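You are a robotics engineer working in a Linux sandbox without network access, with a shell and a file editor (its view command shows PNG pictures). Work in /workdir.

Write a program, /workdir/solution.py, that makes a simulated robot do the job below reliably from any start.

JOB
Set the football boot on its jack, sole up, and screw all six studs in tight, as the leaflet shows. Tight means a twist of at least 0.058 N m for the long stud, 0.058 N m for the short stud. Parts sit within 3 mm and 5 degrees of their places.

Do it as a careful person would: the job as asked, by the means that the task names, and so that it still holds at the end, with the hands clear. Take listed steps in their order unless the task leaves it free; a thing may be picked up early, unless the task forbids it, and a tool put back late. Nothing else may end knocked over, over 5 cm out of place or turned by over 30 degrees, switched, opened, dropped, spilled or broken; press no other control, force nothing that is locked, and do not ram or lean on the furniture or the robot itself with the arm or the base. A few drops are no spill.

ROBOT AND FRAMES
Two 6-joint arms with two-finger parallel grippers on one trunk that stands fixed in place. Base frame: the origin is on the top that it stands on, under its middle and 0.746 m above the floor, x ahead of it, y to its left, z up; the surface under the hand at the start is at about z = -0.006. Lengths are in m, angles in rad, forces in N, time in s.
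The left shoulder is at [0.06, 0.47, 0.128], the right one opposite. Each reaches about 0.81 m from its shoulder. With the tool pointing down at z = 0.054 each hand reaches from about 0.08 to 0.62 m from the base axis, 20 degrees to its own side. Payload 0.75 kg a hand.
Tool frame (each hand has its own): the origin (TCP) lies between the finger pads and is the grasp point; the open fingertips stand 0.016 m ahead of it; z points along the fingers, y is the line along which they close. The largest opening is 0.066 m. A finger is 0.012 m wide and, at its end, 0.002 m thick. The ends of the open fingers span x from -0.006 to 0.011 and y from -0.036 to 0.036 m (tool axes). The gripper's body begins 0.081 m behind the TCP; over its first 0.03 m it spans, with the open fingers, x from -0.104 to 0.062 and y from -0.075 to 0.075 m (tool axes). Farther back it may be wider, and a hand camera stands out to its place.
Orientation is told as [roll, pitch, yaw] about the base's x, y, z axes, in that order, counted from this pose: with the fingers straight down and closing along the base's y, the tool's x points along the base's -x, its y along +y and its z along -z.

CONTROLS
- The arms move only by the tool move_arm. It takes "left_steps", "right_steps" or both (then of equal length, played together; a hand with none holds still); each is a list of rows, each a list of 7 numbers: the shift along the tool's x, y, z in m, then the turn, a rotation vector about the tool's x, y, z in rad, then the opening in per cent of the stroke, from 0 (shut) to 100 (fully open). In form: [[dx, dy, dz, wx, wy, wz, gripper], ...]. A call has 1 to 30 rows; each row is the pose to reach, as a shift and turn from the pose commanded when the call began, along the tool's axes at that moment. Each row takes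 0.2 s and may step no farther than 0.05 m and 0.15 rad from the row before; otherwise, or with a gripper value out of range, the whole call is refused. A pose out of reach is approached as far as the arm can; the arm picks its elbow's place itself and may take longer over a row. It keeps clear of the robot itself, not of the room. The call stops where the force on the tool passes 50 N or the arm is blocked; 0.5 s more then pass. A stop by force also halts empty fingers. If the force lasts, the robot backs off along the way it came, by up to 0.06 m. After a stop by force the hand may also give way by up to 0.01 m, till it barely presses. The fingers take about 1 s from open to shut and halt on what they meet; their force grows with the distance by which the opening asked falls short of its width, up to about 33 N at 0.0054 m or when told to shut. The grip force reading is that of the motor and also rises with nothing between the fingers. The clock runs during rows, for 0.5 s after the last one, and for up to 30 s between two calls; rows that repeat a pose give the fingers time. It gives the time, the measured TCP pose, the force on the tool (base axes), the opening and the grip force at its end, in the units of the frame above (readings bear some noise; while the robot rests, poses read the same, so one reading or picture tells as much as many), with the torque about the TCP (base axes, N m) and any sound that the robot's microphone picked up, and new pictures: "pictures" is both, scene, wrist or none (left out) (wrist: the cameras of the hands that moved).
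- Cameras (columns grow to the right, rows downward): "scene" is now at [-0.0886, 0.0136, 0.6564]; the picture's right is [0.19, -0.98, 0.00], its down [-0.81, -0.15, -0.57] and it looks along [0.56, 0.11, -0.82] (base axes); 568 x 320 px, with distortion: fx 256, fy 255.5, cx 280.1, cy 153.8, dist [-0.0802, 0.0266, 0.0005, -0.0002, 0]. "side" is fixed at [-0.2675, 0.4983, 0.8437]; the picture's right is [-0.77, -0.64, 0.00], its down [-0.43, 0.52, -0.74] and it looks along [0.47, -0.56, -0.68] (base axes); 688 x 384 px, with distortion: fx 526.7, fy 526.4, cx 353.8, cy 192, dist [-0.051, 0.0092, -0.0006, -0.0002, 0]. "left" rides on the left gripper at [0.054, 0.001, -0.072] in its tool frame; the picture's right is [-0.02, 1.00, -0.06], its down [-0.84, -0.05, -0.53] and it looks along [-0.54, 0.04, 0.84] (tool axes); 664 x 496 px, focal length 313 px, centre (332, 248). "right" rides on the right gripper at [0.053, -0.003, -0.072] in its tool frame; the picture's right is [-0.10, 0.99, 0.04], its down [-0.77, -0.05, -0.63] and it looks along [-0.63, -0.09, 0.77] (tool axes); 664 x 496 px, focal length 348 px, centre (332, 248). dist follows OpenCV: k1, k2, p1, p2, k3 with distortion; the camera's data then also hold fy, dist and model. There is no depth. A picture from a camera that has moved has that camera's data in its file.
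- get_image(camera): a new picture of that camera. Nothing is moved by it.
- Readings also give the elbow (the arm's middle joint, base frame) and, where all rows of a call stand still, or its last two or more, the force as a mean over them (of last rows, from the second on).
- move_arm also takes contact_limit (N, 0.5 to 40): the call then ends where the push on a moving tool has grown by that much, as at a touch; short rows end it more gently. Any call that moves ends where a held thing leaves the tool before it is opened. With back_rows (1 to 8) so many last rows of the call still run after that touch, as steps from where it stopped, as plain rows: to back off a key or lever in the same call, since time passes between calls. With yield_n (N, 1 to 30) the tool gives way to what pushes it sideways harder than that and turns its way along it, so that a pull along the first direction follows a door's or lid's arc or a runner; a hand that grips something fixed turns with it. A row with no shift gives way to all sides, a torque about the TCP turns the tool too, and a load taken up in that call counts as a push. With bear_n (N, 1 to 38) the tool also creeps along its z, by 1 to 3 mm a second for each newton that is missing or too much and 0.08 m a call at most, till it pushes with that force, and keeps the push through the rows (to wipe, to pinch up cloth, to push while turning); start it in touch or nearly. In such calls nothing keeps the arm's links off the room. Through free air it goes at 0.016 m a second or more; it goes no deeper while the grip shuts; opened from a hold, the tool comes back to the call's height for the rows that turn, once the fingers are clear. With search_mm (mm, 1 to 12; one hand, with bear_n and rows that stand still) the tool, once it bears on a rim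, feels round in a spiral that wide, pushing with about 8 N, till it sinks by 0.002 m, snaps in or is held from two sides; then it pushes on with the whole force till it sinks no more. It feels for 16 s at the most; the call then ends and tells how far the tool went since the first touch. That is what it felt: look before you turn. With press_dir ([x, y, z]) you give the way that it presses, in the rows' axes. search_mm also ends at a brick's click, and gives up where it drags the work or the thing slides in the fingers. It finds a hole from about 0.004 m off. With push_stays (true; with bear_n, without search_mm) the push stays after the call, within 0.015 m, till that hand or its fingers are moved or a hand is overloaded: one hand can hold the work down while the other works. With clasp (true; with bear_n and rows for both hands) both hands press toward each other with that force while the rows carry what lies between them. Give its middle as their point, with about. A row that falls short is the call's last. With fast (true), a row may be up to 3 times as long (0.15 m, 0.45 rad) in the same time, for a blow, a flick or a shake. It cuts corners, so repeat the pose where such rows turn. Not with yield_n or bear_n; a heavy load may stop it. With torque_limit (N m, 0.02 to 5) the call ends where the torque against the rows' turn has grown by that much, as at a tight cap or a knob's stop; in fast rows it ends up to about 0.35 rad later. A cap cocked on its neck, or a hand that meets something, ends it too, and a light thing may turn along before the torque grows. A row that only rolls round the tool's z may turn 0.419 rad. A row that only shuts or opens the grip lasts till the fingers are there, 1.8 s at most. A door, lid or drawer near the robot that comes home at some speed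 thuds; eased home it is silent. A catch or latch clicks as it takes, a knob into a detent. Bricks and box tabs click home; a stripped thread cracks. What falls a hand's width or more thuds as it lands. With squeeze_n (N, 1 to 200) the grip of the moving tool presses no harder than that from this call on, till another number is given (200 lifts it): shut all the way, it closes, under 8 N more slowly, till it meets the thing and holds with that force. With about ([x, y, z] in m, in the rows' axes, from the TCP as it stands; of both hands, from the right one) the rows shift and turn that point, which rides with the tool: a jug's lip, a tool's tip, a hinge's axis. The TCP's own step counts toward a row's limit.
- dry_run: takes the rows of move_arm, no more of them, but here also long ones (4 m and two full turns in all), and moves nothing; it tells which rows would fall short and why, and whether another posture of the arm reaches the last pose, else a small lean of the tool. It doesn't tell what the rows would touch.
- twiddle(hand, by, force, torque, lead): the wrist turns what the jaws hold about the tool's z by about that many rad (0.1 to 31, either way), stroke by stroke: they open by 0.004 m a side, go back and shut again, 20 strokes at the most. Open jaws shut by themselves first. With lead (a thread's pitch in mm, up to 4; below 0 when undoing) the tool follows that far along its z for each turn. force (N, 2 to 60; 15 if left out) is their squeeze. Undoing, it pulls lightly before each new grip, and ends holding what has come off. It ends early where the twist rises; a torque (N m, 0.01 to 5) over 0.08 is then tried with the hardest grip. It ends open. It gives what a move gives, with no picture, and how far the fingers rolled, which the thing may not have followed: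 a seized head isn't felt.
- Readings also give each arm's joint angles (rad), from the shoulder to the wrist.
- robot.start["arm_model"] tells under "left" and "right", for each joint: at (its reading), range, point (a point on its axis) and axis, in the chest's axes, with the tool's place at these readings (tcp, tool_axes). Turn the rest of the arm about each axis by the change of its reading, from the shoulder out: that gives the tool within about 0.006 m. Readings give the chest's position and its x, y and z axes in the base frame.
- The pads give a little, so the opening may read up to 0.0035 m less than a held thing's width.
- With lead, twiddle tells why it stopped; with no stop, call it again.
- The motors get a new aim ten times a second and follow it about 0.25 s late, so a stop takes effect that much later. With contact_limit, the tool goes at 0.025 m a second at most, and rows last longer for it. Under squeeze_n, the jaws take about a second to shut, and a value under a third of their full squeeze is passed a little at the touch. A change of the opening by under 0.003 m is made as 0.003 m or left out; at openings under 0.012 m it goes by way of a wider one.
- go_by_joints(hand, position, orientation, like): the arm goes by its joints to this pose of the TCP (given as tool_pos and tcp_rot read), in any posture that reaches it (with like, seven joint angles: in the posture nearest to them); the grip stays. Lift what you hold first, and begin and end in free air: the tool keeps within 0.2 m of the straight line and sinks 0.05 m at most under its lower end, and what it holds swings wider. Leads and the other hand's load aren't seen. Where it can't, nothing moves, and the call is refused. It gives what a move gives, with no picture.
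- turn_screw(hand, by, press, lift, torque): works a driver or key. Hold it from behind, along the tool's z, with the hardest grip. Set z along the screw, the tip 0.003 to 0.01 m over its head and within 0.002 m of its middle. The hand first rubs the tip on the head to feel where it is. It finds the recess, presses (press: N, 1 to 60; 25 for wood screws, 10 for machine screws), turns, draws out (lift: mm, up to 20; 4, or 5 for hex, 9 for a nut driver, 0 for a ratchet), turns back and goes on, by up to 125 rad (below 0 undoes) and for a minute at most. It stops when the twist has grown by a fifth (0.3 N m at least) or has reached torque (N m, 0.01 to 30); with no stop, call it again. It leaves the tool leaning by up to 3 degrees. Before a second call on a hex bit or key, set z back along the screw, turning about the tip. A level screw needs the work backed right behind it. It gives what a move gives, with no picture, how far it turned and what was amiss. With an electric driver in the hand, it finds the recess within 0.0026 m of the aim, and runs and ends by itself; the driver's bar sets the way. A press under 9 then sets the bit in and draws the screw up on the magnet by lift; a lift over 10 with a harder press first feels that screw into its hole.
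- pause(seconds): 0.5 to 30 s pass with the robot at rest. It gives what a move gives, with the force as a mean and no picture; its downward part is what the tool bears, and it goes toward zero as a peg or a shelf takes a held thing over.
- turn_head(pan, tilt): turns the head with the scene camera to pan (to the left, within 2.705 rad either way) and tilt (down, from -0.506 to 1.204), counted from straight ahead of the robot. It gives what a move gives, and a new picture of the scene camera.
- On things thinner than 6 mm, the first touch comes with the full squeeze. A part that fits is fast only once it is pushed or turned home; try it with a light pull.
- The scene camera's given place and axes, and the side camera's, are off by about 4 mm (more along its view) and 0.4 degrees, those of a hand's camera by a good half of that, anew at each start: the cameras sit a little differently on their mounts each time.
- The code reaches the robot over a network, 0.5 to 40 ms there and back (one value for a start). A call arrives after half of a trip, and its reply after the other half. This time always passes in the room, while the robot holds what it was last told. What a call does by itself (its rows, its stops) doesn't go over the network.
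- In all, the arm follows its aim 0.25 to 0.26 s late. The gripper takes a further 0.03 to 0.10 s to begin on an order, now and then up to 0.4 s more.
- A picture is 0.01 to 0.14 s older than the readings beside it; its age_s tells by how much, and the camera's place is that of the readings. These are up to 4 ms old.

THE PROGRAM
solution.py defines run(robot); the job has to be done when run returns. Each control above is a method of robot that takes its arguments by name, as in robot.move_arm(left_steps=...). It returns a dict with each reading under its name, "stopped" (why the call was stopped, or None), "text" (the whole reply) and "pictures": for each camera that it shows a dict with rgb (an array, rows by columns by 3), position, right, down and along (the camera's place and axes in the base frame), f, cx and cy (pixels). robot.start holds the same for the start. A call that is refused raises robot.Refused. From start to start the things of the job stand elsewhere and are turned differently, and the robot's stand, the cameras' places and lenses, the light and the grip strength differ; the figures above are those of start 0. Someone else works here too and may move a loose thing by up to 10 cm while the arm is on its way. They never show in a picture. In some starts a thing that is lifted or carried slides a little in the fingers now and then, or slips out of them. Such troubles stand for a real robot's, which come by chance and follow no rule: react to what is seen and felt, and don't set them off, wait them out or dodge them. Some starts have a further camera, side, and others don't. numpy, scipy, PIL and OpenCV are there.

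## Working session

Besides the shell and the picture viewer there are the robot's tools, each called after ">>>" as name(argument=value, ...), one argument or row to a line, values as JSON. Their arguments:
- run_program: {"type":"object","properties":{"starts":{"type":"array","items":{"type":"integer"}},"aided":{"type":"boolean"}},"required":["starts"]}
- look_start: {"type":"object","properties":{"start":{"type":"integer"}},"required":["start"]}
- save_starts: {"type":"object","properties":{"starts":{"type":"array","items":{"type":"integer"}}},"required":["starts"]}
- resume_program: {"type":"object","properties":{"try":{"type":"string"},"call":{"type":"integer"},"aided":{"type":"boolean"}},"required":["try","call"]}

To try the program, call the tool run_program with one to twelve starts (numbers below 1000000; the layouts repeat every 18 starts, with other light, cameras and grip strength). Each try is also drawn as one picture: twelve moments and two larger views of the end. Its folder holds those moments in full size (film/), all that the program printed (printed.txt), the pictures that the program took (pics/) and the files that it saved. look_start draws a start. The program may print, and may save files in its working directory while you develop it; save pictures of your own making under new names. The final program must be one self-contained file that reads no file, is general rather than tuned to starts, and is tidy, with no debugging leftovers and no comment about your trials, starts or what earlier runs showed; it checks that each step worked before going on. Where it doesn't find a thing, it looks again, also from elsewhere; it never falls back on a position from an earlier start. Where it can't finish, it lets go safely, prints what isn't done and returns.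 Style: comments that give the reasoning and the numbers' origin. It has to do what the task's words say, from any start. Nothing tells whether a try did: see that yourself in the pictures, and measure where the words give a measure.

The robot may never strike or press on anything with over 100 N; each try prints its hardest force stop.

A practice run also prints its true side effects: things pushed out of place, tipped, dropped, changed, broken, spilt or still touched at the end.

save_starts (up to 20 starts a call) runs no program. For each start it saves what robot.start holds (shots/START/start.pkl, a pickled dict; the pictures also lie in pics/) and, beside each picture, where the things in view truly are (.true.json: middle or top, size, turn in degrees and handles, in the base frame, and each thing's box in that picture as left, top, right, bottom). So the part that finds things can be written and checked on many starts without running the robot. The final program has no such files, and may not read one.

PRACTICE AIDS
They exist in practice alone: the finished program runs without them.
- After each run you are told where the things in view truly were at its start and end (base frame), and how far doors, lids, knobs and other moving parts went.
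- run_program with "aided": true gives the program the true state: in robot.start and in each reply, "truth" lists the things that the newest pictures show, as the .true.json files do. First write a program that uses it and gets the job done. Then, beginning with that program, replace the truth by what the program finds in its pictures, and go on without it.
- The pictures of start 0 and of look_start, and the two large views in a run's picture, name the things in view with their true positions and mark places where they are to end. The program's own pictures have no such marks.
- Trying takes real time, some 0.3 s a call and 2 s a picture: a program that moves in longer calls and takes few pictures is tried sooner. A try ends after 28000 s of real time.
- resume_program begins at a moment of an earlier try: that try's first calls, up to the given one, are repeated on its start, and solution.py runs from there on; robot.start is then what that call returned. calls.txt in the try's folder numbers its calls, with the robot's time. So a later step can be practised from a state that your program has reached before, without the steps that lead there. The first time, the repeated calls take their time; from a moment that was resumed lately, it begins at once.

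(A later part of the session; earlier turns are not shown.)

View /workdir/runs/091_start317/film.png

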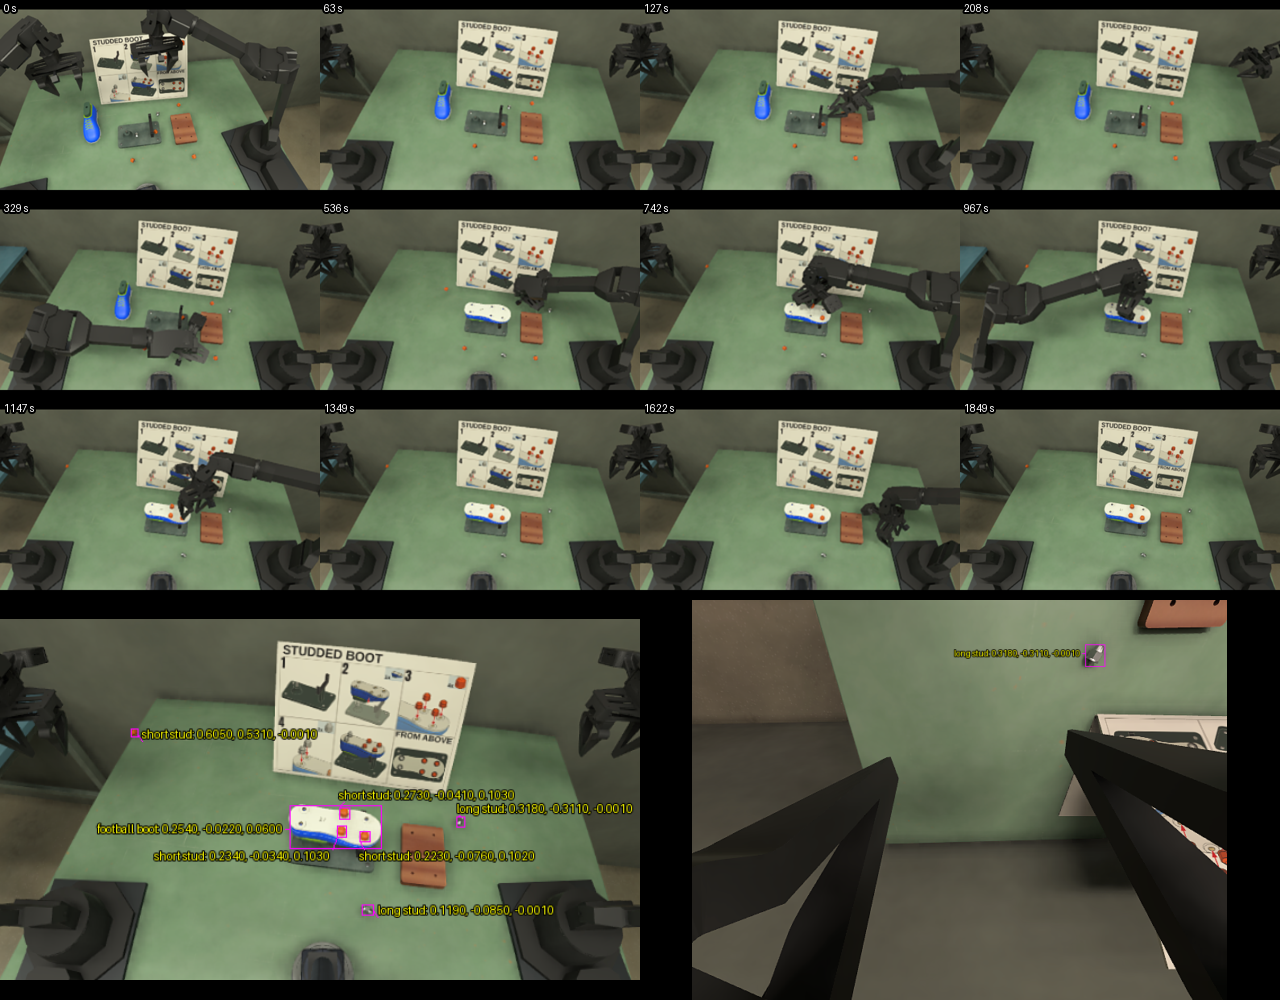

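```bash
cd /workdir; cat src/80_mount.py
```

```text
# ------------------------------------------------------- mounting the boot
# No wrist can turn the boot right over above the table. So one hand lifts it by its last and
# holds it sideways, and the other takes it by the waist from the sole's side and sets it down.

def seat_pose(bench):
    return bench.jack @ pose(np.diag([1.0, -1, -1]), np.r_[PIN[:2], SEAT + LAST_TOP] * bench.mm)


def boot_grips(x, z, depth, tilts, mm):
    """Tool poses in the boot's frame that close across it, with the fingertips `depth` beyond
    the point x, z; each comes with its lean from the square grip."""
    return [(abs(math.sin(tilt)), pose(rot_y(tilt) @ rot_z(flip), np.array([x, 0, z]) * mm)
             @ shift((depth * mm - 0.016) * UP)) for tilt in tilts for flip in (0, math.pi)]


def last_grips(mm):
    return boot_grips(22, LAST_TOP - 2, 12, math.pi + np.array([0, -0.25, 0.25]), mm)


def waist_grips(mm):
    """As near the boot's balance point as its width allows, so that it does not pivot."""
    return boot_grips(32, 5, 16, np.arange(-0.75, 0.1, 0.15), mm)


def instep_grips(mm):
    """From sole to instep, as near the boot's middle as the opening allows. A lean toward the
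    toe leaves the waist free for the other hand."""
    return [(abs(side * lean - 0.4),
             pose(axes_from(side * rot_z(lean)[:, 1], [way, 0, 0]), np.array([72, 3, 27]) * mm)
             @ shift((10 * mm - 0.016) * UP))
            for side, way, lean in itertools.product((1, -1), (1, -1), np.linspace(-0.6, 0.6, 7))]


def backed(tool, by):
    return tool @ shift(-by * UP)


def locate_boot(shop):
    """Look at the boot from above; gives the picture."""
    bench = shop.bench
    for _ in range(3):
        if shop.boot is None:
            for arm in shop.arms:
                arm.park()
            shop.boot = find_boot([shop.overview()], bench)[0]
        arm = shop.nearest_arm(shop.boot[:3, 3])
        ends = np.array([(-45, 0, 70), (0, 0, 85), (140, 0, 35), (90, 45, 35), (90, -35, 35)])
        view = shop.look_at(arm, carry(shop.boot, ends * bench.mm), (0.27, 0.36), 0.4)
        expected = shop.boot
        shop.boot, fit = find_boot([view], bench)
        note("boot", fit, length((shop.boot - expected)[:3, 3]), shop.boot[2, :3])
        if fit < 0.7:
            shop.boot = None
        elif length((shop.boot - expected)[:3, 3]) < 0.03:
            return view
    raise Trouble("the boot is not to be seen")


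def grasp_boot(shop, view, grips, width, lift):
    """Lift the boot, just seen in this picture, by the left hand's easiest of these grips."""
    arm, solids, balls = shop.left, Solids(shop.things(boot=False)), padded(hand_balls(OPEN), 0.1)
    choice = cheapest((lean + arm.effort([shop.boot @ grip, backed(shop.boot @ grip, 0.06),
                                          raised(shop.boot @ grip, lift + 0.01)], solids, balls), grip)
                      for lean, grip in grips)
    if choice is None:
        raise Trouble("the boot lies where the fingers cannot get round it")
    grip = choice[0]
    arm.other.park()
    arm.travel(backed(shop.boot @ grip, 0.06), OPEN)
    expected = shop.boot @ grip
    shop.boot, fit = find_boot([view, shop.picture(arm)], shop.bench)
    note("boot close", fit, (shop.boot @ grip - expected)[:3, 3] * 1e3, shop.boot[2, :3])
    if fit < 0.65 or length((shop.boot @ grip - expected)[:2, 3]) > 0.012:
        raise Trouble("the boot is no longer where it was seen")
    arm.settle(backed(shop.boot @ grip, 0.045), within=2 * MM, along=5 * MM)
    arm.line(shop.boot @ grip, 0.01)
    arm.settle(shop.boot @ grip, within=2 * MM)
    if abs(arm.grip(0) - width) > 0.007:
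        arm.grip(OPEN)
        arm.line(backed(arm.tool, 0.06))
        raise Trouble("the fingers did not close on the boot")
    note("grasped", arm)
    arm.hold(inverse(arm.tool) @ shop.boot, boot_balls(shop.bench.mm))
    shop.boot = None
    arm.line(raised(arm.tool, lift), 0.008)


def pivoted(held, by):
    """A held pose, turned about the line through the middles of the pads."""
    return pose(rot_y(by), 0.008 * UP) @ raised(held, -0.008)


def lift_boot(shop):
    """Get the boot into one of the hands, however it rests."""
    view, arm, mm = locate_boot(shop), shop.left, shop.bench.mm
    if shop.boot[2, 2] > 0.7:
        grasp_boot(shop, view, last_grips(mm), 26 * mm, 0.05)
    elif shop.boot[2, 2] < -0.7:
        take_boot(shop, shop.boot)
    else:       # held ahead of its balance point, it may swing till it hangs heel down
        grasp_boot(shop, view, instep_grips(mm), 54 * mm, 0.13)
        arm.held = max((pivoted(arm.held, by) for by in np.arange(-2.4, 2.4, 0.1)),
                       key=lambda held: (arm.tool @ held)[2, 0])
        arm.load = np.vstack([arm.load, moved_balls(arm.held, boot_balls(mm))])


def seating_grip(shop):
    """The squarest grip on the waist with which the right hand reaches the jack."""
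    seat, solids = seat_pose(shop.bench), Solids(shop.bench.solids())
    choice = cheapest((3 * lean + shop.right.effort(
        [seat @ grip, raised(seat @ grip, 0.05), backed(seat @ grip, 0.06)], solids,
        padded(hand_balls(OPEN), 0.05)), grip) for lean, grip in waist_grips(shop.bench.mm))
    if choice is None:
        raise Trouble("the jack is out of reach")
    return choice[0]


def letting_go(arm, tool):
    """Back from this pose till the fingers are well clear of their load."""
    return backed(tool, 0.05 - arm.load[:, 2].min(initial=0))


def meeting_place(shop, take):
    """A pose for the boot, its sole upright and as low as can be, that suits both arms."""
    giver, taker = shop.arms
    solids, hand = Solids(shop.things()), hand_balls(OPEN) + [0, 0, 0, 0.025]
    laden = np.vstack([hand, giver.load + [0, 0, 0, 0.03]])
    hanging, choices = abs(giver.held[1, 2]) > 0.7, []
    for _ in range(4000):
        way = rot_z(RANDOM.uniform(0, math.pi))[:, 0]
        boot = pose(axes_from(way, UP if hanging else np.cross(RANDOM.choice([-1, 1]) * UP, way)),
                    RANDOM.uniform([0.1, -0.1, 0.1], [0.35, 0.25, 0.3]))
        tool = giver.placing(boot)
        cost = 8 * boot[2, 3] + taker.effort([boot @ take, backed(boot @ take, 0.08)], solids, hand)
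        if cost < math.inf:
            choices.append((cost + giver.effort([tool, letting_go(giver, tool)], solids, laden), boot))
    choice = cheapest(choices)
    if choice is None:
        raise Trouble("the hands have no room to pass the boot")
    return choice[0]


def take_boot(shop, boot):
    """Grip the boot, which is at this pose, by its waist with the right hand."""
    arm, mm, take = shop.right, shop.bench.mm, seating_grip(shop)
    if shop.left.held is None:
        shop.left.park()
    arm.travel(backed(boot @ take, 0.06), OPEN)
    boot, fit = track_sole(shop.picture(arm), boot, mm, None)
    note("nearer", fit, boot[:3, 3] * 1e3)
    if fit < 0.25:
        raise Trouble("the sole is no longer where it was seen")
    arm.settle(backed(boot @ take, 0.045), within=1.5 * MM, along=5 * MM)
    arm.line(boot @ take, 0.01)
    arm.settle(boot @ take, within=2 * MM, along=3 * MM)
    if not 0.046 < arm.grip(0) < 0.06:
        arm.grip(OPEN)
        arm.line(backed(arm.tool, 0.06))
        raise Trouble("the fingers did not close on the boot's waist")
    arm.hold(inverse(arm.tool) @ boot, boot_balls(mm))
    shop.boot = None


def pass_boot(shop):
    (giver, taker), mm, take = shop.arms, shop.bench.mm, seating_grip(shop)
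    giver.travel(giver.placing(meeting_place(shop, take)))
    expected = giver.tool @ giver.held
    # From farther off, the fingers hide less of a sole that hangs otherwise than expected.
    distances = np.array([0.16, 0.24]) + 0.03 * (shop.setbacks % 4)
    view = shop.look_at(taker, carry(expected, SOCKETS * mm), distances, 0.7, expected[:3, 2])
    found = (find_sole(view, giver.tool @ pivoted(giver.held, by), mm, 0.03)
             for by in sorted(np.linspace(-1.6, 1.6, 9), key=abs))
    boot = next((boot for boot in found
                 if boot is not None and track_sole(view, boot, mm, None)[1] > 0.3), None)
    if boot is None:
        raise Trouble("the sole of the lifted boot is not to be seen")
    note("passing", (inverse(expected) @ boot)[:3, 3] * 1e3, turn_of(inverse(expected) @ boot), track_sole(view, boot, mm, None)[1])
    giver.hold(inverse(giver.tool) @ boot, boot_balls(mm))
    if taker.effort([boot @ take], Solids(shop.things()), hand_balls(OPEN)) == math.inf:
        raise Trouble("the lifted boot has swung out of the other hand's reach")
    take_boot(shop, boot)
    away = letting_go(giver, giver.tool)
    giver.grip(OPEN)
    giver.line(away)


def see_held_boot(shop, arm):
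    """Follow the boot in the fingers; gives where the last's hole is in the tool frame."""
    held, fit = fit_held_sole(shop.picture(arm), arm.held, shop.bench.mm)
    note("held", fit, (held @ inverse(arm.held))[:3, 3] * 1e3, turn_of(held @ inverse(arm.held)))
    if fit > 0.2:       # half of the sole is out of the picture, so a good fit is 0.3 to 0.4
        arm.hold(held, boot_balls(shop.bench.mm))
    return carry(arm.held, LAST_TOP * shop.bench.mm * UP)


def over_pin(shop, slope, offset):
    """The tool pose that has the boot's toe down by `slope` and its hole `offset` mm from the
    pin's top, along the jack's axes."""
    bench = shop.bench
    hole = bench.jack @ pose(rot_y(slope) @ np.diag([1.0, -1, -1]), PIN * bench.mm + np.array(offset) * MM)
    return shop.right.placing(hole @ shift(-LAST_TOP * bench.mm * UP))


def feel_along(shop, goal):
    """Weave to this pose under a light push; gives the hole's offset, as for over_pin."""
    arm, jack = shop.right, shop.bench.jack
    arm.press_along([shift(aside * MM * jack[:3, 1]) @ between(arm.tool, goal, part)
                     for part, aside in zip(np.linspace(0, 1, 16), [2.5, 0, -2.5, 0] * 4)], 5)
    off = (carry(inverse(jack) @ arm.tool, see_held_boot(shop, arm)) - PIN * shop.bench.mm) / MM
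    note("searched", off, "slope", -(arm.tool @ arm.held)[2, 0], arm)
    return off


def seat_boot(shop):
    """Get the last's hole onto the pin, which is too close a fit to be hit by sight.

    The last is drawn back over the pin with the boot sloping by 0.14 rad, which just keeps its
    toe off the cradle. The pin's rim dips into the hole and holds it. Levelled and eased to and
    fro, the boot then slides down.
    """
    arm = shop.right
    shop.left.park()
    see_held_boot(shop, arm)
    arm.travel(over_pin(shop, 0.14, [0, 0, 40]))
    for aside in (0, 0, 3, -3):
        see_held_boot(shop, arm)
        arm.line(over_pin(shop, 0.14, [4, aside, 10]), 0.006)
        hole = see_held_boot(shop, arm)
        arm.settle(over_pin(shop, 0.14, [4, aside, 4]), hole)
        off = feel_along(shop, over_pin(shop, 0.14, [-7, aside, 4]))
        for ahead in (4, -5, 5, -6):
            if length(off[:2]) < 6 and off[2] > -8:         # half the pin's length
                off = feel_along(shop, over_pin(shop, 0.01, off + [ahead, 0, 0]))
        if length(off[:2]) < 10 and off[2] < -8:
            shop.boot = seat_pose(shop.bench)
            arm.grip(OPEN)
            arm.line(backed(arm.tool, 0.06), 0.01)
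            return
        arm.line(raised(arm.tool, 0.035), 0.006)
    raise Trouble("the boot does not go onto the pin")


def check_seat(shop):
    """Look for the sole over the jack; gives the boot's pose if it is there, seated or not."""
    mm, seat = shop.bench.mm, seat_pose(shop.bench)
    arm = shop.nearest_arm(seat[:3, 3])
    view = shop.look_at(arm, carry(seat, (SOCKETS - UP) * mm), (0.17, 0.25), 0.5)
    hiding = Solids(shop.things(boot=False))
    # Studs hide the sockets, which alone tell a tilt; the outline then has to fit a level sole.
    boot, fit = max((track_sole(view, guess, mm, hiding)
                     for guess in (seat, find_sole(view, seat, mm, 0.03)) if guess is not None),
                    key=itemgetter(1))
    off = inverse(seat) @ boot
    note("seated", view.no, fit, off[:3, 3] * 1e3, turn_of(off))
    # Anywhere but down on the pin, the boot is off by far more than the camera errs.
    shop.seated = fit > 0.35 and length(off[:3, 3]) < 0.006 and length(turn_of(off)) < 0.1
    return boot if fit > 0.35 else None


def mount_boot(shop):
    """Go on from wherever the boot is: on the table, in either hand or askew on the jack."""
    if shop.left.held is None and shop.right.held is None:
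        on_table = shop.boot is not None and shop.boot[2, 2] > -0.7
        boot = None if on_table else check_seat(shop)
        if boot is None:
            shop.boot = shop.boot if on_table else None
            lift_boot(shop)
        else:
            shop.boot = boot
            if shop.seated:
                return
            take_boot(shop, boot)
    if shop.right.held is None:
        pass_boot(shop)
    seat_boot(shop)
    boot = check_seat(shop)
    if not shop.seated:
        raise Trouble("the boot does not sit on its jack")
    shop.boot = pose(axes_from(-UP, boot[:3, 0]), boot[:3, 3])


def square_boot(shop):
    """Look at the boot once more. Screwing can wedge it askew in its cradle, beyond its free
    play of 0.03 rad; a grip on its waist then turns it back."""
    mount_boot(shop)
    seat, solids = seat_pose(shop.bench), Solids(shop.things(boot=False))
    off = inverse(seat) @ shop.boot
    if abs(off[1, 3]) < 2.5 * MM and length(turn_of(off)) < 0.042:
        return
    balls = padded(np.vstack([hand_balls(OPEN), hand_balls(0.052)]), 0.05)
    grips = boot_grips(22, 5, 16, (0, -0.2, 0.2), shop.bench.mm)       # midway between the studs
    choice = cheapest((lean + arm.effort([seat @ grip, backed(seat @ grip, 0.05)], solids, balls),
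                       arm, grip) for lean, grip in grips for arm in shop.arms)
    if choice is None:
        raise Trouble("the boot sits askew, and no hand gets round it")
    arm, grip = choice
    arm.other.park()
    arm.travel(backed(shop.boot @ grip, 0.05), OPEN)
    arm.settle(backed(shop.boot @ grip, 0.03), within=1.5 * MM, along=5 * MM)
    arm.line(shop.boot @ grip, 0.01)
    arm.settle(shop.boot @ grip, along=3 * MM)
    try:
        arm.grip(0, 15)
        arm.line(seat @ grip, MM, free=False)
        note("squared", (inverse(seat) @ arm.tool @ inverse(grip))[:3, 3] * 1e3, turn_of(inverse(seat) @ arm.tool @ inverse(grip)), arm)
    finally:
        arm.grip(OPEN)
        arm.line(backed(arm.tool, 0.05), 0.01)
    mount_boot(shop)
```

```bash
cd /workdir && cat src/84_fetch.py src/90_run.py
```

```text
# ------------------------------------------------ finding and fetching studs

KINDS = ["short"] * 4 + ["long"] * 2        # for each socket, in the leaflet's order
ASTRIDE = 0.027                             # the opening round a stud: 5 mm to spare on each side
PUSHING = 0.006                             # makes the two tips one square pusher
HOVER = 0.025
CATCH = 0.25                                # the turn with which the thread takes hold


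def make_out(views, place, bench):
    """The stud that best explains these pictures of a place, with its fit and lead."""
    found, pixel = [], views[0].project(place)
    for ground in np.unique(bench.ground(place + ring(0.012))):
        for kind in DOME:
            stud = Stud(kind, shift(views[0].on_level(pixel, ground + FLAT * bench.mm)), bench.mm)
            fit, lead = stud.fit_resting(views, ground)
            if colour_kind(views[0], stud.place) == kind:
                found += [(stud, fit, lead)] if bench.ground(stud.place) == ground else []
                break
    stud, fit, lead = max(found, key=itemgetter(1), default=(stud, 0, 0))
    # One picture cannot tell on which side of a step it lies.
    return stud, fit, lead if len(found) <= len(views) else 0


def inspect(shop, place):
    """Look closely at a place, from more sides while in doubt; tells if a stud was found."""
    bench, arm = shop.bench, shop.nearest_arm(place)
    views, toward = [], -UP
    for _ in range(3):
        view = shop.look_at(arm, place + ring(0.012, 0.008, 8), (0.13, 0.3), 0.9, toward)
        for known in shop.studs:
            known.hide_in(view, 1)
        if not views:
            place = next((spot for spot in likely_places([view], bench, Solids(shop.things()))
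                          if length(spot - place) < 0.02), place)
        views.append(view)
        # Studs fit by 0.9 to 1.7; corners of other things by under 0.8, and in one view only.
        stud, fit, lead = make_out(views, place, bench)
        note("inspect", view.no, stud.kind, fit, stud.place * 1e3, stud, lead)
        if fit < 0.45 or (fit > 0.9 and lead > 0.15):
            break
        place, toward = stud.place, 0.7 * rot_z(2.1) @ unit((place - view.eye) * [1, 1, 0]) - UP
    found = fit > 0.73 and all(length(stud.place - known.place) > 0.012 for known in shop.studs)
    shop.studs += [stud] if found else []
    return found


def wide_views(shop):
    """Fresh pictures of the whole table: from the head, and from a hand over each part."""
    for arm in shop.arms:
        arm.park()
    views = [shop.overview()]
    for y in (0.22, 0.03, -0.14, -0.32):
        for x in (0.16, 0.36):
            place = np.array([x, y, shop.bench.table + 0.02]) + RANDOM.uniform(-0.03, 0.03, 3) * [1, 1, 0]
            # Looking aslant toward the jack also shows what lies under the boot.
            toward = RANDOM.uniform(0, 0.7) * unit(shop.bench.jack[:3, 3] - place) - UP
            views.append(shop.look_at(shop.nearest_arm(place), place + ring(0.05, 0, 8), (0.3, 0.42),
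                                      0.9, toward))
    return views


def search(shop, places):
    """Inspect these places in turn till all studs are known, or a few were in vain."""
    limit = len(shop.blanks) + 3 + shop.setbacks
    for place in places:
        if len(shop.studs) == len(KINDS) or len(shop.blanks) == limit:
            break
        if all(length(place - stud.place) > 0.012 for stud in shop.studs):
            try:
                found = inspect(shop, place)
            except Trouble:         # no hand gets there for now
                found = False
            shop.blanks += [] if found else [place]


def survey(shop, views):
    """Search the likeliest places in these pictures; each look in vain moves one down the list."""
    for view, known in itertools.product(views, shop.studs):
        known.hide_in(view, 3)
    places = likely_places(views, shop.bench, Solids(shop.furniture()))
    ranks = [rank * 4 ** count_near(place, shop.blanks) for rank, place in enumerate(places, 1)]
    search(shop, [places[k] for k in np.argsort(ranks)])


def find_missing(shop):
    search(shop, shop.leads[::-1])
    shop.leads = []
    if len(shop.studs) < len(KINDS):
        survey(shop, wide_views(shop))


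def pinch(frame, axes, opening):
    """The tool pose, in a stud's frame, that has it as deep between the fingers as the ground
    lets it: the fingertips stay 1 mm above what the stud lies on."""
    grip = pose(axes) @ shift([-0.003, 0, -0.0105])
    tool = frame @ grip
    tips = carry(tool, np.vstack([finger_points(opening, sign)[:6] for sign in (1, -1)]))
    too_low = frame[2, 3] - (FLAT - 1.2) * MM - tips[:, 2].min()
    return backed(grip, max(0, too_low) / max(0.3, -tool[2, 2]))


def side_grip(frame, slant, lean=0.0, flip=0.0):
    """A pinch across the hexagon, the fingers `slant` off the stem's direction and leaning
    sideways by `lean`. Unless it is flipped, the camera is on the dome's side."""
    sine, cosine = math.sin(slant), math.cos(slant)
    axes = rot_z(lean) @ axes_from([0, -sine, -cosine], [0, -cosine, sine]) @ rot_z(flip)
    return pinch(frame, axes, ASTRIDE)


def pick_effort(arm, tool, solids, opening=ASTRIDE, shut=2 * FLAT * MM):
    """What it costs to come down to this pose and shut the fingers: more for each side on which
    they would touch something if they came 3 mm off."""
    hand = np.vstack([hand_balls(opening), hand_balls(shut)])
    cost = arm.effort([raised(tool, by) for by in (0, HOVER / 2, HOVER)], solids, padded(hand, 0.04))
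    if cost < math.inf:
        roomy = moved_balls(tool, padded(hand, 0.09))
        cost += sum(0.7 * np.any(solids.distance(roomy[:, :3] + aside) < roomy[:, 3])
                    for aside in ring(3 * MM, MM, 8))
    return cost


def stud_in(shop, socket, spin):
    """The pose of a stud whose tip is just at a socket's mouth."""
    mouth = shop.boot @ shift(SOCKETS[socket] * shop.bench.mm)
    return mouth @ pose(rot_y(math.pi) @ rot_z(spin), TIP * shop.bench.mm * UP)


def peeking(tool):
    """Up and back from a socket, so that the camera sees it over the held stud."""
    return shift(0.024 * UP - 0.027 * unit(tool[:3, 2] * [1, 1, 0])) @ tool


def best_spin(shop, arm, socket, grip, solids, room=0.12):
    """The cost and the side from which a stud in this grip is best brought to a socket."""
    balls, choices = padded(hand_balls(ASTRIDE), room), []
    # Fingers that point out over the sole's edge hide nearly all of it from the camera.
    outward = unit(shop.boot[:3, :3] @ (SOCKETS[socket] - SOCKETS.mean(0)))
    for spin in np.radians(np.arange(0, 360, 12)):
        tool, turned = (stud_in(shop, socket, spin - by) @ grip for by in (0, CATCH))
        cost = arm.effort([tool, turned, raised(tool, HOVER), peeking(tool)], solids, balls)
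        choices.append((cost + 0.3 * max(0, outward @ tool[:3, 2]), spin))
    return min(choices)


def direct_plans(shop, stud, sockets):
    """Rows of cost, stud, arm, grip and socket: the ways to take it straight to a socket."""
    solids, plans = Solids(shop.things(but=stud)), []
    for arm, slant in itertools.product(shop.arms, np.radians([30, 40, 47, 55, 63, 72, 80])):
        grips = [(3 * abs(lean), side_grip(stud.frame, slant, lean)) for lean in (0, -0.2, 0.2)]
        cost, grip = min(((extra + pick_effort(arm, stud.frame @ grip, solids), grip)
                          for extra, grip in grips), key=itemgetter(0))
        if cost < math.inf:
            # About 55 degrees shares the turn out well and lets the camera see the stud's tilt.
            # After a setback, chance has a say, so that a way that failed is not just repeated.
            cost += 2 * abs(slant - 0.96) + 0.3 * shop.setbacks * RANDOM.uniform()
            plans += [(cost + best_spin(shop, arm, socket, grip, solids)[0], stud, arm, grip, socket)
                      for socket in sockets]
    return plans


def any_grips(frame):
    """Rows of extra cost, grip and opening, for merely moving a stud."""
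    upright = angle_between(frame[:3, 2], UP)
    grips = [(abs(slant - upright) + 3 * abs(lean), side_grip(frame, slant, lean, flip), ASTRIDE)
             for slant in np.radians(np.arange(30, 151, 15)) for lean in (0, -0.2, 0.2)
             for flip in (0, math.pi)]
    if abs(upright - math.pi / 2) < 0.2:
        # End to end, for a stud that lies along an edge.
        grips += [(1 + abs(lean), pinch(frame, rot_z(lean) @ axes_from([0, -1, 0], [way, 0, 0]), 0.034),
                   0.034) for lean in np.arange(-0.75, 0.8, 0.25) for way in (1, -1)]
    return grips


def pick_stud(shop, stud, arm, grip, opening=ASTRIDE):
    arm.other.park()
    arm.travel(raised(stud.frame @ grip, HOVER), opening)
    view = shop.picture(arm)
    shop.lose(stud)
    shop.misses.append(stud.place)
    fit = stud.find_again(view)
    rival = Stud(stud.kind, stud.frame, stud.mm).fit_resting([view], shop.bench.ground(stud.place))[0]
    frame = stud.frame
    note("pick", view.no, arm.side, stud.kind, fit, (frame[:3, 3] - shop.leads[-1]) * 1e3, (frame @ grip - arm.tool)[:3, 3] * 1e3, rival, stud)
    if fit < max(0.45, rival - 0.3):
        raise Trouble(f"a {stud.kind} stud no longer lies as it was seen")
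    arm.line(raised(frame @ grip, 0.004), 0.005)
    miss = arm.settle(frame @ grip, inverse(grip)[:3, 3], 0.8 * MM, MM)
    # In free air it gets to within 3 mm; if not, a finger has come down on something. Where
    # that keeps happening, a shallower hold has to do.
    width = arm.grip(0) if length(miss) < (3 + 0.5 * count_near(stud.place, shop.misses)) * MM else 0
    note("gripped", miss * 1e3, width)
    if not 0.012 < width < opening - 0.008:
        arm.grip(opening)
        arm.line(raised(arm.tool, HOVER))
        raise Trouble(f"the fingers did not close on the {stud.kind} stud")
    arm.hold(inverse(grip), stud.balls())
    shop.in_hand = stud
    arm.line(raised(arm.tool, HOVER), 0.006)
    del shop.leads[-1], shop.misses[-1]


def free_place(shop, arm, grip, opening):
    """Where a stud in this grip can be laid so that it is easy to fetch later."""
    bench, hand = shop.bench, padded(hand_balls(opening), 0.04)
    solids = Solids(shop.things() + boot_solids(seat_pose(bench), bench.mm))
    places = grid(np.arange(0.12, 0.45, 0.025), np.arange(-0.36, 0.36, 0.025), [0.0]).reshape(-1, 3)
    places[:, 2] = bench.table + FLAT * bench.mm
    around = np.vstack([ring(radius, 0, 12) for radius in (0.01, 0.025, 0.04)])
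    places = [place for place in places if solids.distance(place + around).min() > 0.006]
    choices = []
    for count, place in enumerate(sorted(places, key=lambda place: length(place - arm.tool[:3, 3]))):
        for way in np.radians(np.arange(0, 360, 30)):
            frame = pose(rot_z(way) @ turn([math.pi / 2, 0, 0]), place)
            cost = arm.effort([frame @ grip, raised(frame @ grip, 0.04)], solids, hand)
            if cost < math.inf:
                later = min(max(pick_effort(taker, frame @ side_grip(frame, slant), solids)
                                for slant in (0.82, 1.1)) for taker in shop.arms)
                choices.append((cost + 3 * later + shop.setbacks * RANDOM.uniform(), frame))
        # The longer it has looked, the less choosy it is.
        choice = cheapest(choice for choice in choices if choice[0] < 1.5 + 0.1 * count)
        if choice:
            return choice[0]
    raise Trouble("there is no free place to lay a stud")


def lay_down(shop, arm):
    stud, grip, opening = shop.in_hand, inverse(arm.held), arm.width + 0.012
    # The side that faces away from the hand goes down, a flat if a small lean gives that.
    lean = heading(grip[:3, 2]) + math.pi / 2
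    grip = pose(rot_z(np.clip(math.remainder(lean, math.pi / 3), -0.2, 0.2) - lean)) @ grip
    lying = pose(turn([math.pi / 2, 0, 0]))
    grip = max(grip, pinch(lying, grip[:3, :3], opening), key=lambda grip: grip[1, 3])
    # A hand that had room only beside the plate is held steeper; the stud then lands end first.
    hand = padded(hand_balls(opening), 0.06 + 0.05 * shop.setbacks)
    while np.min(carry(grip, hand[:, :3])[:, 1] - hand[:, 3]) < -FLAT * stud.mm:
        grip = pose(turn([math.copysign(0.05, grip[2, 2]), 0, 0]), [0, 0.7 * MM, 0]) @ grip
    stud.frame = free_place(shop, arm, grip, opening)
    tool = stud.frame @ grip
    arm.travel(raised(tool, HOVER))
    arm.line(raised(tool, 0.004), 0.005)
    arm.settle(tool, arm.held[:3, 3], tries=2)
    arm.grip(opening)
    shop.in_hand = None
    shop.leads.append(stud.place)
    arm.line(raised(arm.tool, 0.04), 0.006)
    find_missing(shop)


def pushes(shop, stud, opening, far):
    """Rows of cost, arm, opening, first and last tool pose, and the stud's new place: random ways
    to push it this far, with both tips if they are together, else with the face of one."""
    # The bolts stand only 3 mm proud of the plate, but the tips pass lower than that.
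    bolts = [rod(top - 0.01 * UP, top, 5.5 * stud.mm) for top in carry(shop.bench.jack, BOLTS * stud.mm)]
    others, everything = Solids(shop.things(but=stud) + bolts), Solids(shop.things() + bolts)
    balls = padded(hand_balls(opening), 0.06) + [0, 0, 0, 1.2 * MM]
    around = np.vstack([ring(radius, 0, 12) for radius in (0.012, 0.02, 0.03)])
    quarters, tips = (range(4), [0]) if opening == PUSHING else ((1, 3), (1, -1))
    holds = [pose(rot_z(quarter * math.pi / 2)) @ shift([-0.003, tip * (opening / 2 + MM), -0.016])
             for quarter in quarters for tip in tips]
    for way in ring(1):
        track = stud.place + np.outer(np.linspace(0, far, 7), way)
        gaps = others.distance(track)
        cramped = np.mean(others.distance(track[-1] + around) < 0.004)
        for hold in holds * (50 if gaps.min() > gaps[0] - MM else 0):
            height, aside, lean = RANDOM.uniform([-0.006, -0.003, 0], [0.0045, 0.003, 1.1])
            axes = turn(lean ** 2 * RANDOM.choice(ring(1))) @ axes_from(-UP, way)
            tool = pose(axes, stud.place + height * UP + aside * np.cross(UP, way)) @ hold
            start, end = (shift(by * way) @ tool for by in (-0.02, far - 0.012))
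            cost = 8 * cramped + 100 * (height + abs(aside)) + lean ** 2
            for arm in shop.arms:
                if arm.effort([start] + straight(start, end, 0.005) + [backed(end, 0.04)],
                              others, balls) < math.inf:
                    yield (cost + pick_effort(arm, start, everything, opening, opening),
                           arm, opening, start, end, track[-1])


def nudge(shop, stud):
    """Push a stud that the fingers cannot get round into the open. Under the cradle there is
    room only for a short push with one finger."""
    choice = cheapest(pushes(shop, stud, PUSHING, 0.03)) or cheapest(pushes(shop, stud, OPEN, 0.016))
    if choice is None:
        return False
    arm, opening, start, end, place = choice
    arm.other.park()
    arm.park()
    arm.grip(opening)       # out here, as the fingers may come to stand astride the cradle
    arm.travel(raised(start, HOVER))
    arm.line(raised(start, 0.004), 0.005)
    sag = arm.sag.copy()
    short = -arm.settle(start, 0.016 * UP, along=MM)[2]
    note("before push", short * 1e3, arm)
    if short > MM:          # the tip has come down on something and would drag or jam there
        arm.sag, end = sag, raised(end, short + MM)
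        arm.line(raised(start, short + MM))
    shop.lose(stud)
    shop.misses.append(stud.place)
    shop.leads.append(place)
    arm.line(end, 0.003)
    note("nudged", arm.side, opening, (end - start)[:3, 3] * 1e3, (arm.tool - end)[:3, 3] * 1e3, start[:3, 2], stud)
    arm.line(backed(end, 0.04), 0.006)
    find_missing(shop)
    return True


def move_stud(shop, stud):
    """Get a stud that is hard to fetch to where it is easier; tells whether it was reached."""
    solids = Solids(shop.things(but=stud))
    misses = count_near(stud.place, shop.misses)
    cost, arm, *hold = min(
        ((extra + misses * RANDOM.uniform() + pick_effort(arm, stud.frame @ grip, solids, opening),
          arm, grip, opening) for extra, grip, opening in any_grips(stud.frame) for arm in shop.arms),
        key=itemgetter(0))
    # Where the best grip is cramped on most sides, a push comes first; then the two take turns.
    if (cost == math.inf or (misses + (cost > 5)) % 2) and nudge(shop, stud):
        return True
    if cost < math.inf:
        pick_stud(shop, stud, arm, *hold)
        lay_down(shop, arm)
    return cost < math.inf


def is_handy(shop, stud):
    """Whether it can be taken with ease to any of its sockets once the boot is on the jack."""
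    if shop.bench.ground(stud.place) > shop.bench.table:
        return False        # from the jack's plate, a touch could roll it under the boot
    standing, shop.boot = shop.boot, seat_pose(shop.bench)
    sockets = {socket for socket, kind in enumerate(KINDS) if kind == stud.kind}
    reached = {plan[-1] for plan in direct_plans(shop, stud, sockets) if plan[0] < 2.5}
    shop.boot = standing
    return reached == sockets


# ------------------------------------------------------------------ the job

def clear_jack(shop):
    """Lay out the studs that the boot would cover, or that lie awkwardly."""
    find_missing(shop)
    settled = []
    for _ in range(20):
        stud = next((stud for stud in shop.studs if stud not in settled), None)
        if stud is None:
            break
        if is_handy(shop, stud) or not move_stud(shop, stud):
            settled.append(stud)
    # One that a second search does not turn up may be hidden by the boot itself.
    if len(shop.studs) < len(KINDS) and not shop.setbacks:
        raise Trouble("a stud is not to be seen")


def take_stock(shop):
    """After a mishap: fingers that meet have lost their load; a stud still held is laid down."""
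    for arm in shop.arms:
        if not arm.opening and arm.grip(0) < 0.003:
            arm.grip(ASTRIDE)
            shop.in_hand = None
        if shop.in_hand and arm.held is not None:
            lay_down(shop, arm)


def keep_trying(shop, step, *arguments, tries=8):
    for count in range(tries):
        shop.setbacks = count
        try:
            take_stock(shop)
            return step(shop, *arguments)
        except (Trouble, shop.robot.Refused) as trouble:
            note("TROUBLE", trouble)
            reason = trouble
    raise Trouble(reason)


def work(shop):
    if not shop.seated:
        keep_trying(shop, clear_jack)
        checkpoint(shop, "cleared")
        keep_trying(shop, mount_boot, tries=12)
    for kind in KINDS[sum(stud.tight for stud in shop.studs):]:
        checkpoint(shop, "next stud")
        keep_trying(shop, fit_stud, kind)
    keep_trying(shop, square_boot)


def withdraw(shop, arm):
    """Set down on the table what the hand may still hold, and take it out of the way."""
    if arm.held is not None:
        solids, balls = Solids(shop.things()), np.vstack([hand_balls(OPEN), arm.load])
        height = shop.bench.table + np.max(balls[:, 2] + balls[:, 3]) + MM
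        rows = grid(np.arange(0.1, 0.45, 0.04), np.arange(-0.5, 0.5, 0.04), range(6)).reshape(-1, 3)
        choice = cheapest((length(tool - arm.tool) + arm.effort([tool, raised(tool, 0.05)], solids, balls),
                           tool) for tool in flat_poses(rows, height) @ pose(rot_y(math.pi)))
        if choice is None:
            raise Trouble("there is no free place on the table")
        arm.travel(raised(choice[0], 0.05))
        arm.line(choice[0], 0.005, free=False)
        arm.grip(OPEN)
        arm.line(raised(arm.tool, 0.08))
    arm.park()


def run(robot):
    shop = Workshop(robot)
    try:
        survey(shop, keep_trying(shop, Workshop.get_bearings, tries=3))
        checkpoint(shop, "surveyed")
        work(shop)
        print("Done: the boot sits on its jack and all six studs are tight.")
    except Trouble as trouble:
        print(f"Not done, because {trouble}: the boot is {'' if shop.seated else 'not '}on its jack, "
              f"and {len(KINDS) - sum(stud.tight for stud in shop.studs)} studs are not tight.")
    shop.in_hand = None     # it need no longer be laid where it is easy to fetch
    for arm in sorted(shop.arms, key=lambda arm: arm.held is not None):
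        try:
            keep_trying(shop, withdraw, arm, tries=3)
        except Trouble as trouble:
            print(f"The {arm.side} hand is not clear, because {trouble}.")
```

```bash
cd /workdir && cat src/70_workshop.py; sed -n 1,110p src/40_bench.py
```

```text
# -------------------------------------------------------------- the workshop

class Workshop:
    """The robot, all that it knows of the things before it, and its ways of looking."""

    def __init__(self, robot):
        self.robot = robot
        self.left, self.right = self.arms = [Arm(robot, side, self.obstacles)
                                             for side in ("left", "right")]
        self.left.other, self.right.other = self.right, self.left
        self.brackets = {arm: View(robot.start["pictures"][arm.side], arm).bracket
                         for arm in self.arms}
        self.bench = Bench(self.arms)
        self.boot = None        # the boot's pose while it rests somewhere
        self.seated = False     # whether it was last seen sitting on its jack
        self.studs = []         # those that lie or stand at a known place
        self.in_hand = None     # the stud that is being carried
        self.leads = []         # where a stud was last seen before it got away
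        self.blanks = []        # where one was looked for in vain
        self.misses = []        # where the fingers tried for one and did not lift it
        self.setbacks = 0       # failed tries at the present step

    def nearest_arm(self, place):
        """The arm to look or work at a place with; the other one makes way."""
        arm = min(self.arms, key=lambda arm: length(place - SHOULDER[arm.side])
                  + 0.3 * length(place - arm.tool[:3, 3]))
        arm.other.park()
        return arm

    def lose(self, stud):
        """This stud is no longer known to be where it was."""
        self.studs.remove(stud)
        self.leads.append(stud.place.copy())

    def furniture(self):
        boot = [] if self.boot is None else boot_solids(self.boot, self.bench.mm)
        return self.bench.solids() + boot

    def things(self, but=None, boot=True):
        return ((self.furniture() if boot else self.bench.solids())
                + [stud.solid() for stud in self.studs if stud is not but])

    def obstacles(self, arm):
        return self.things() + arm.other.solids(arm.other.q)

    def picture(self, arm):
        return View(self.robot.get_image(camera=arm.side)["pictures"][arm.side], arm)

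    def overview(self, pan=0.0, tilt=0.98):
        return View(self.robot.turn_head(pan=pan, tilt=tilt)["pictures"]["scene"])

    def viewpoints(self, arm, target, distances, slant, count=500, toward=-UP):
        """Reachable tool poses, with their joints, from which the camera has the target a
        little beyond its fingertips, looking at most `slant` off the given direction."""
        eye = self.brackets[arm][:3, 3]
        sight = axes_from([0.005, 0, 0.02] - eye, [1, 0, 0])
        middle = axes_from(toward, [1, 0.1, 0.1])
        found = []
        for _ in range(count):
            side, spin = RANDOM.uniform(-math.pi, math.pi, 2)
            looking = middle @ rot_z(side) @ rot_y(slant * RANDOM.uniform() ** 0.7) @ rot_z(spin)
            tool = pose(looking @ sight.T, target - RANDOM.uniform(*distances) * looking[:, 2])
            tool = tool @ shift(-eye)
            q = joints_for(arm.side, tool)
            if in_range(q):
                found.append((tool, q))
        return found

    def in_sight(self, arm, tool, points, solids):
        """Which points the hand's camera would see from this tool pose, fingers open."""
        camera = tool @ self.brackets[arm]
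        x, y, z = carry(inverse(camera), points).T
        # Above the fingertips the whole width is free, below them only the gap.
        framed = (np.abs(y) < 0.58 * z) & (np.abs(x) < np.where(y < -0.25 * z, 0.8, 0.25) * z)
        return framed & ~solids.hide(camera[:3, 3], points)

    def look_at(self, arm, points, distances, slant=0.7, toward=-UP):
        """A picture of these points from a clear viewpoint: near, square on and easy to reach."""
        solids, balls = arm.surroundings(OPEN)
        # The fingers may open only on arrival, so nothing must stand between them either.
        balls = np.vstack([balls, hand_balls(OPEN / 2), hand_balls(0)])
        hiding, target = Solids(self.furniture()), points.mean(0)

        def cost(choice):
            tool, q = choice
            sight = target - carry(tool, self.brackets[arm][:3, 3])
            return (10 * (1 - self.in_sight(arm, tool, points, hiding).mean()) + 20 * length(sight)
                    + 2 * angle_between(sight, toward) + 0.5 * length(q - arm.q) + awkwardness(q))

        for tool, q in sorted(self.viewpoints(arm, target, distances, slant, 1500, toward), key=cost):
            if arm.clearance(q, solids, balls) > arm.margin:
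                arm.travel(tool, OPEN)
                return self.picture(arm)
        raise Trouble(f"the {arm.side} hand has nowhere to look from")

    def calibrate(self, arm, wanted=6):
        """Look at holes and bolts from very different postures and solve for the arm's errors."""
        bench, taken, views = self.bench, [], []
        for _ in range(wanted + 6):
            marks = bench.landmarks(bench.numbers) + MM * UP
            solids, balls = arm.surroundings(OPEN)

            def worth(choice):
                tool, q = choice
                seen = self.in_sight(arm, tool, marks, solids)
                novelty = min((length((q - other) * [2, 2, 1.5, 1, 1, 0.5]) for other in taken),
                              default=-length(q - arm.q))
                return 3 * seen[:6].all() + 0.2 * seen.sum() + novelty - awkwardness(q)

            choices = [choice for part in (0.15, 0.35, 0.5) for choice in self.viewpoints(
                arm, between(bench.rack, bench.jack, part)[:3, 3], (0.2, 0.4), 0.85)]
            # Till it is calibrated, the hand may be 15 mm and 8 degrees from where it is read.
            tool, q = next((choice for choice in sorted(choices, key=worth, reverse=True)
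                            if arm.clearance(choice[1], solids, balls) > arm.margin + 0.015),
                           (None, None))
            if tool is None:
                continue
            arm.travel(tool, OPEN)
            taken.append(q)
            view = self.picture(arm)
            if bench.note_holes(view, 0.2 if len(views) < 2 else 0.08):
                bench.solve()
                holes = bench.sightings[view]
                bench.note_landmarks(view, 12, solids)
                bench.sightings[view] = holes | bench.sightings[view]
                bench.solve()
                views.append(view)
            if len(views) == wanted:
                arm.margin = 0.015
                return views
        raise Trouble(f"the {arm.side} hand's camera does not make out the rack's holes")

    def get_bearings(self):
        """Find jack, rack and leaflet and calibrate both arms; gives the pictures taken."""
        for arm in self.arms:
            arm.park()
            arm.forget_errors()
        self.bench = Bench(self.arms)
        for pan, tilt in ((0, 0.98), (-0.3, 0.9), (0.3, 1.05)):
            overview = self.overview(pan, tilt)
            if self.bench.find_roughly(overview) and self.bench.find_leaflet(overview):
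                break
        if self.bench.numbers is None:
            raise Trouble("jack and rack are not to be seen")
        self.boot = find_boot([overview], self.bench)[0]
        views = []
        for arm in (self.right, self.left):
            arm.other.park()
            views += self.calibrate(arm)
        for reach in (6, 2):
            for view in views:
                self.bench.note_landmarks(view, reach, Solids(self.furniture()))
            miss = self.bench.solve(6)
        # The holes alone would fit as well with the jack in a wrong place.
        bolts = sum(index >= 6 for seen in self.bench.sightings.values() for index in seen)
        if miss > 0.8 or bolts < len(views):
            raise Trouble("the arms' calibration does not agree with the pictures")
        return views + [overview]


# ------------------------------------------------------------ jack and rack
# Sizes are in mm, measured in calibrated pictures of a set whose rack holes are 49 mm apart.
# Jack, rack, boot and studs share one scale, which is found with the calibration.
# The jack's frame: on the table under the middle of its plate, x toward the toe cradle.

PLATE, RACK = (93.2, 53.8, 9.8), (47.3, 71.7, 15.7)     # half length, half width, height
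BOLTS = np.array([(x, y, 12.5) for x in (-78.3, 78.3) for y in (-39.2, 39.2)])
RACK_HOLES = np.array([(x, y, RACK[2]) for x in (-24.5, 24.5) for y in (-49, 0, 49)])
PIN = np.array([-46.7, 1.0, 48.3])                  # the pin's tip
SEAT = 31.0                                         # height of the shoulder under the pin
APART = 0.19                                        # m: jack and rack are fixed in one line
# The leaflet, in m: an A3 sheet that leans back from its lower edge.
SHEET = np.array([(0, -0.21, 0), (0, 0.21, 0), (0.134, 0.21, 0.265), (0.134, -0.21, 0.265)])


def flat_poses(rows, height):
    """Level poses from rows of x, y and heading."""
    zero = np.zeros(len(rows))
    return varied(np.eye(4), np.column_stack([rows[:, :2], zero + height, zero, zero, rows[:, 2]]))


def mean_under(view, image, poses, points):
    places = points @ poses[:, :3, :3].transpose(0, 2, 1) + poses[:, None, :3, 3]
    return sample(image.astype(np.float32), view.project(places)).mean(1)


def rim(size, wider):
    x, y = size[0] + wider, size[1] + wider
    return outline([(x, y, size[2]), (-x, y, size[2]), (-x, -y, size[2]), (x, -y, size[2])],
                   10)[0] * MM


def warmth(rgb, table):
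    """0 on the table, about 1 on wood and 2 on orange, whatever the colour cast."""
    return np.log((rgb + 8.0) / (table + 8.0)) @ [2, -1, -1]


def woodiness(view):
    return np.clip(warmth(view.rgb, table_colour(view)) / 0.7, 0, 1)


def table_colour(view):
    places = grid(np.arange(0.08, 0.42, 0.01), np.arange(-0.35, 0.35, 0.01), [0]).reshape(-1, 3)
    seen = view.sees(places)
    return np.median(view.colours(places[seen]) if seen.any() else view.rgb[0], 0)


def fingertip_edges(opening):
    """The outline of both fingertips as the hand's own camera sees it."""
    lines = [((-7.1, 1.5, 2), (-2, 0, 16)), ((-2, 0, 16), (7.7, 0, 16)),
             ((7.7, 2.3, 16), (11.3, 7.05, 2))]
    return joined(outline((np.array(line) * MM + [0, opening / 2, 0]) * [1, sign, 1], MM, False)
                  for line in lines for sign in (1, -1))


def fingertip_offset(view):
    """How far the camera truly sits from its given place, told by the open fingertips."""
    edges, tool = fingertip_edges(view.width), view.camera @ inverse(view.bracket)

    def score(offsets, sigma=0.7):
        poses = varied(tool, np.column_stack([offsets, 0 * offsets]))
        return view.edge_match(poses, *edges, sigma).mean(1)

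    offsets = grid(*[np.arange(-8, 8.1) * MM] * 3).reshape(-1, 3)
    best, _ = climb(lambda rows: score(rows, 1.5), offsets[np.argmax(score(offsets, 2.5))], [MM] * 3)
    return -climb(score, best, [0.3 * MM] * 3)[0]


class Bench:
    """Where jack, rack and leaflet stand; and the arms' errors, which are solved with them."""

    # What each unknown may be expected to be off by: an arm's errors, then `numbers`.
    ARM_SPREAD = np.array([0.03, 0.015, 0.02, 0.06, 0.06, 0.08, 0.005, 0.005]
                          + [0.00025] * 3 + [0.005] * 3)
    SPREAD = np.array([0.012, 0.012, 0.006, 0.03, 0.04, 0.001, 0.001, 0.003])

    def __init__(self, arms):
        self.arms = arms
        self.numbers = self.guess = None    # jack x, y, z, heading; scale; rack x, y, heading
        self.leaflet = None
        self.sightings = {}                 # view: {landmark's index: pixel}
        self.camera_offsets = {arm: [] for arm in arms}

    @staticmethod
    def frames(numbers):
        jack = pose(rot_z(numbers[3]), numbers[:3])
        return jack, jack @ pose(rot_z(numbers[7]), [numbers[5], numbers[6], 0])

    jack = property(lambda self: self.frames(self.numbers)[0])
    rack = property(lambda self: self.frames(self.numbers)[1])
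    table = property(lambda self: self.numbers[2])
    mm = property(lambda self: self.numbers[4] * MM)    # one of the model's mm, in m

    def landmarks(self, numbers):
        """The six rack holes, then the four bolts."""
        jack, rack = self.frames(numbers)
        mm = numbers[4] * MM
        return np.vstack([carry(rack, RACK_HOLES * mm), carry(jack, BOLTS * mm)])

    def ground(self, points):
        """The height of what a stud at these points would lie on: table, plate, rack or mounted
        sole. Within 4 mm of a slab there is no room for it on the table."""
        height = np.full(np.shape(points)[:-1], self.table)
        for frame, size, rounding in ((self.jack, PLATE, 14), (self.rack, RACK, 6)):
            local = np.abs(carry(inverse(frame), points)[..., :2]) / self.mm
            beside = np.linalg.norm(np.maximum(local - size[:2] + rounding, 0), axis=-1) - rounding
            height = np.where(beside < 4, self.table + size[2] * self.mm, height)
        sole = self.table + (SEAT + LAST_TOP - SOLE[0, 2]) * self.mm
        return np.where(points[..., 2] > sole, sole, height)
```

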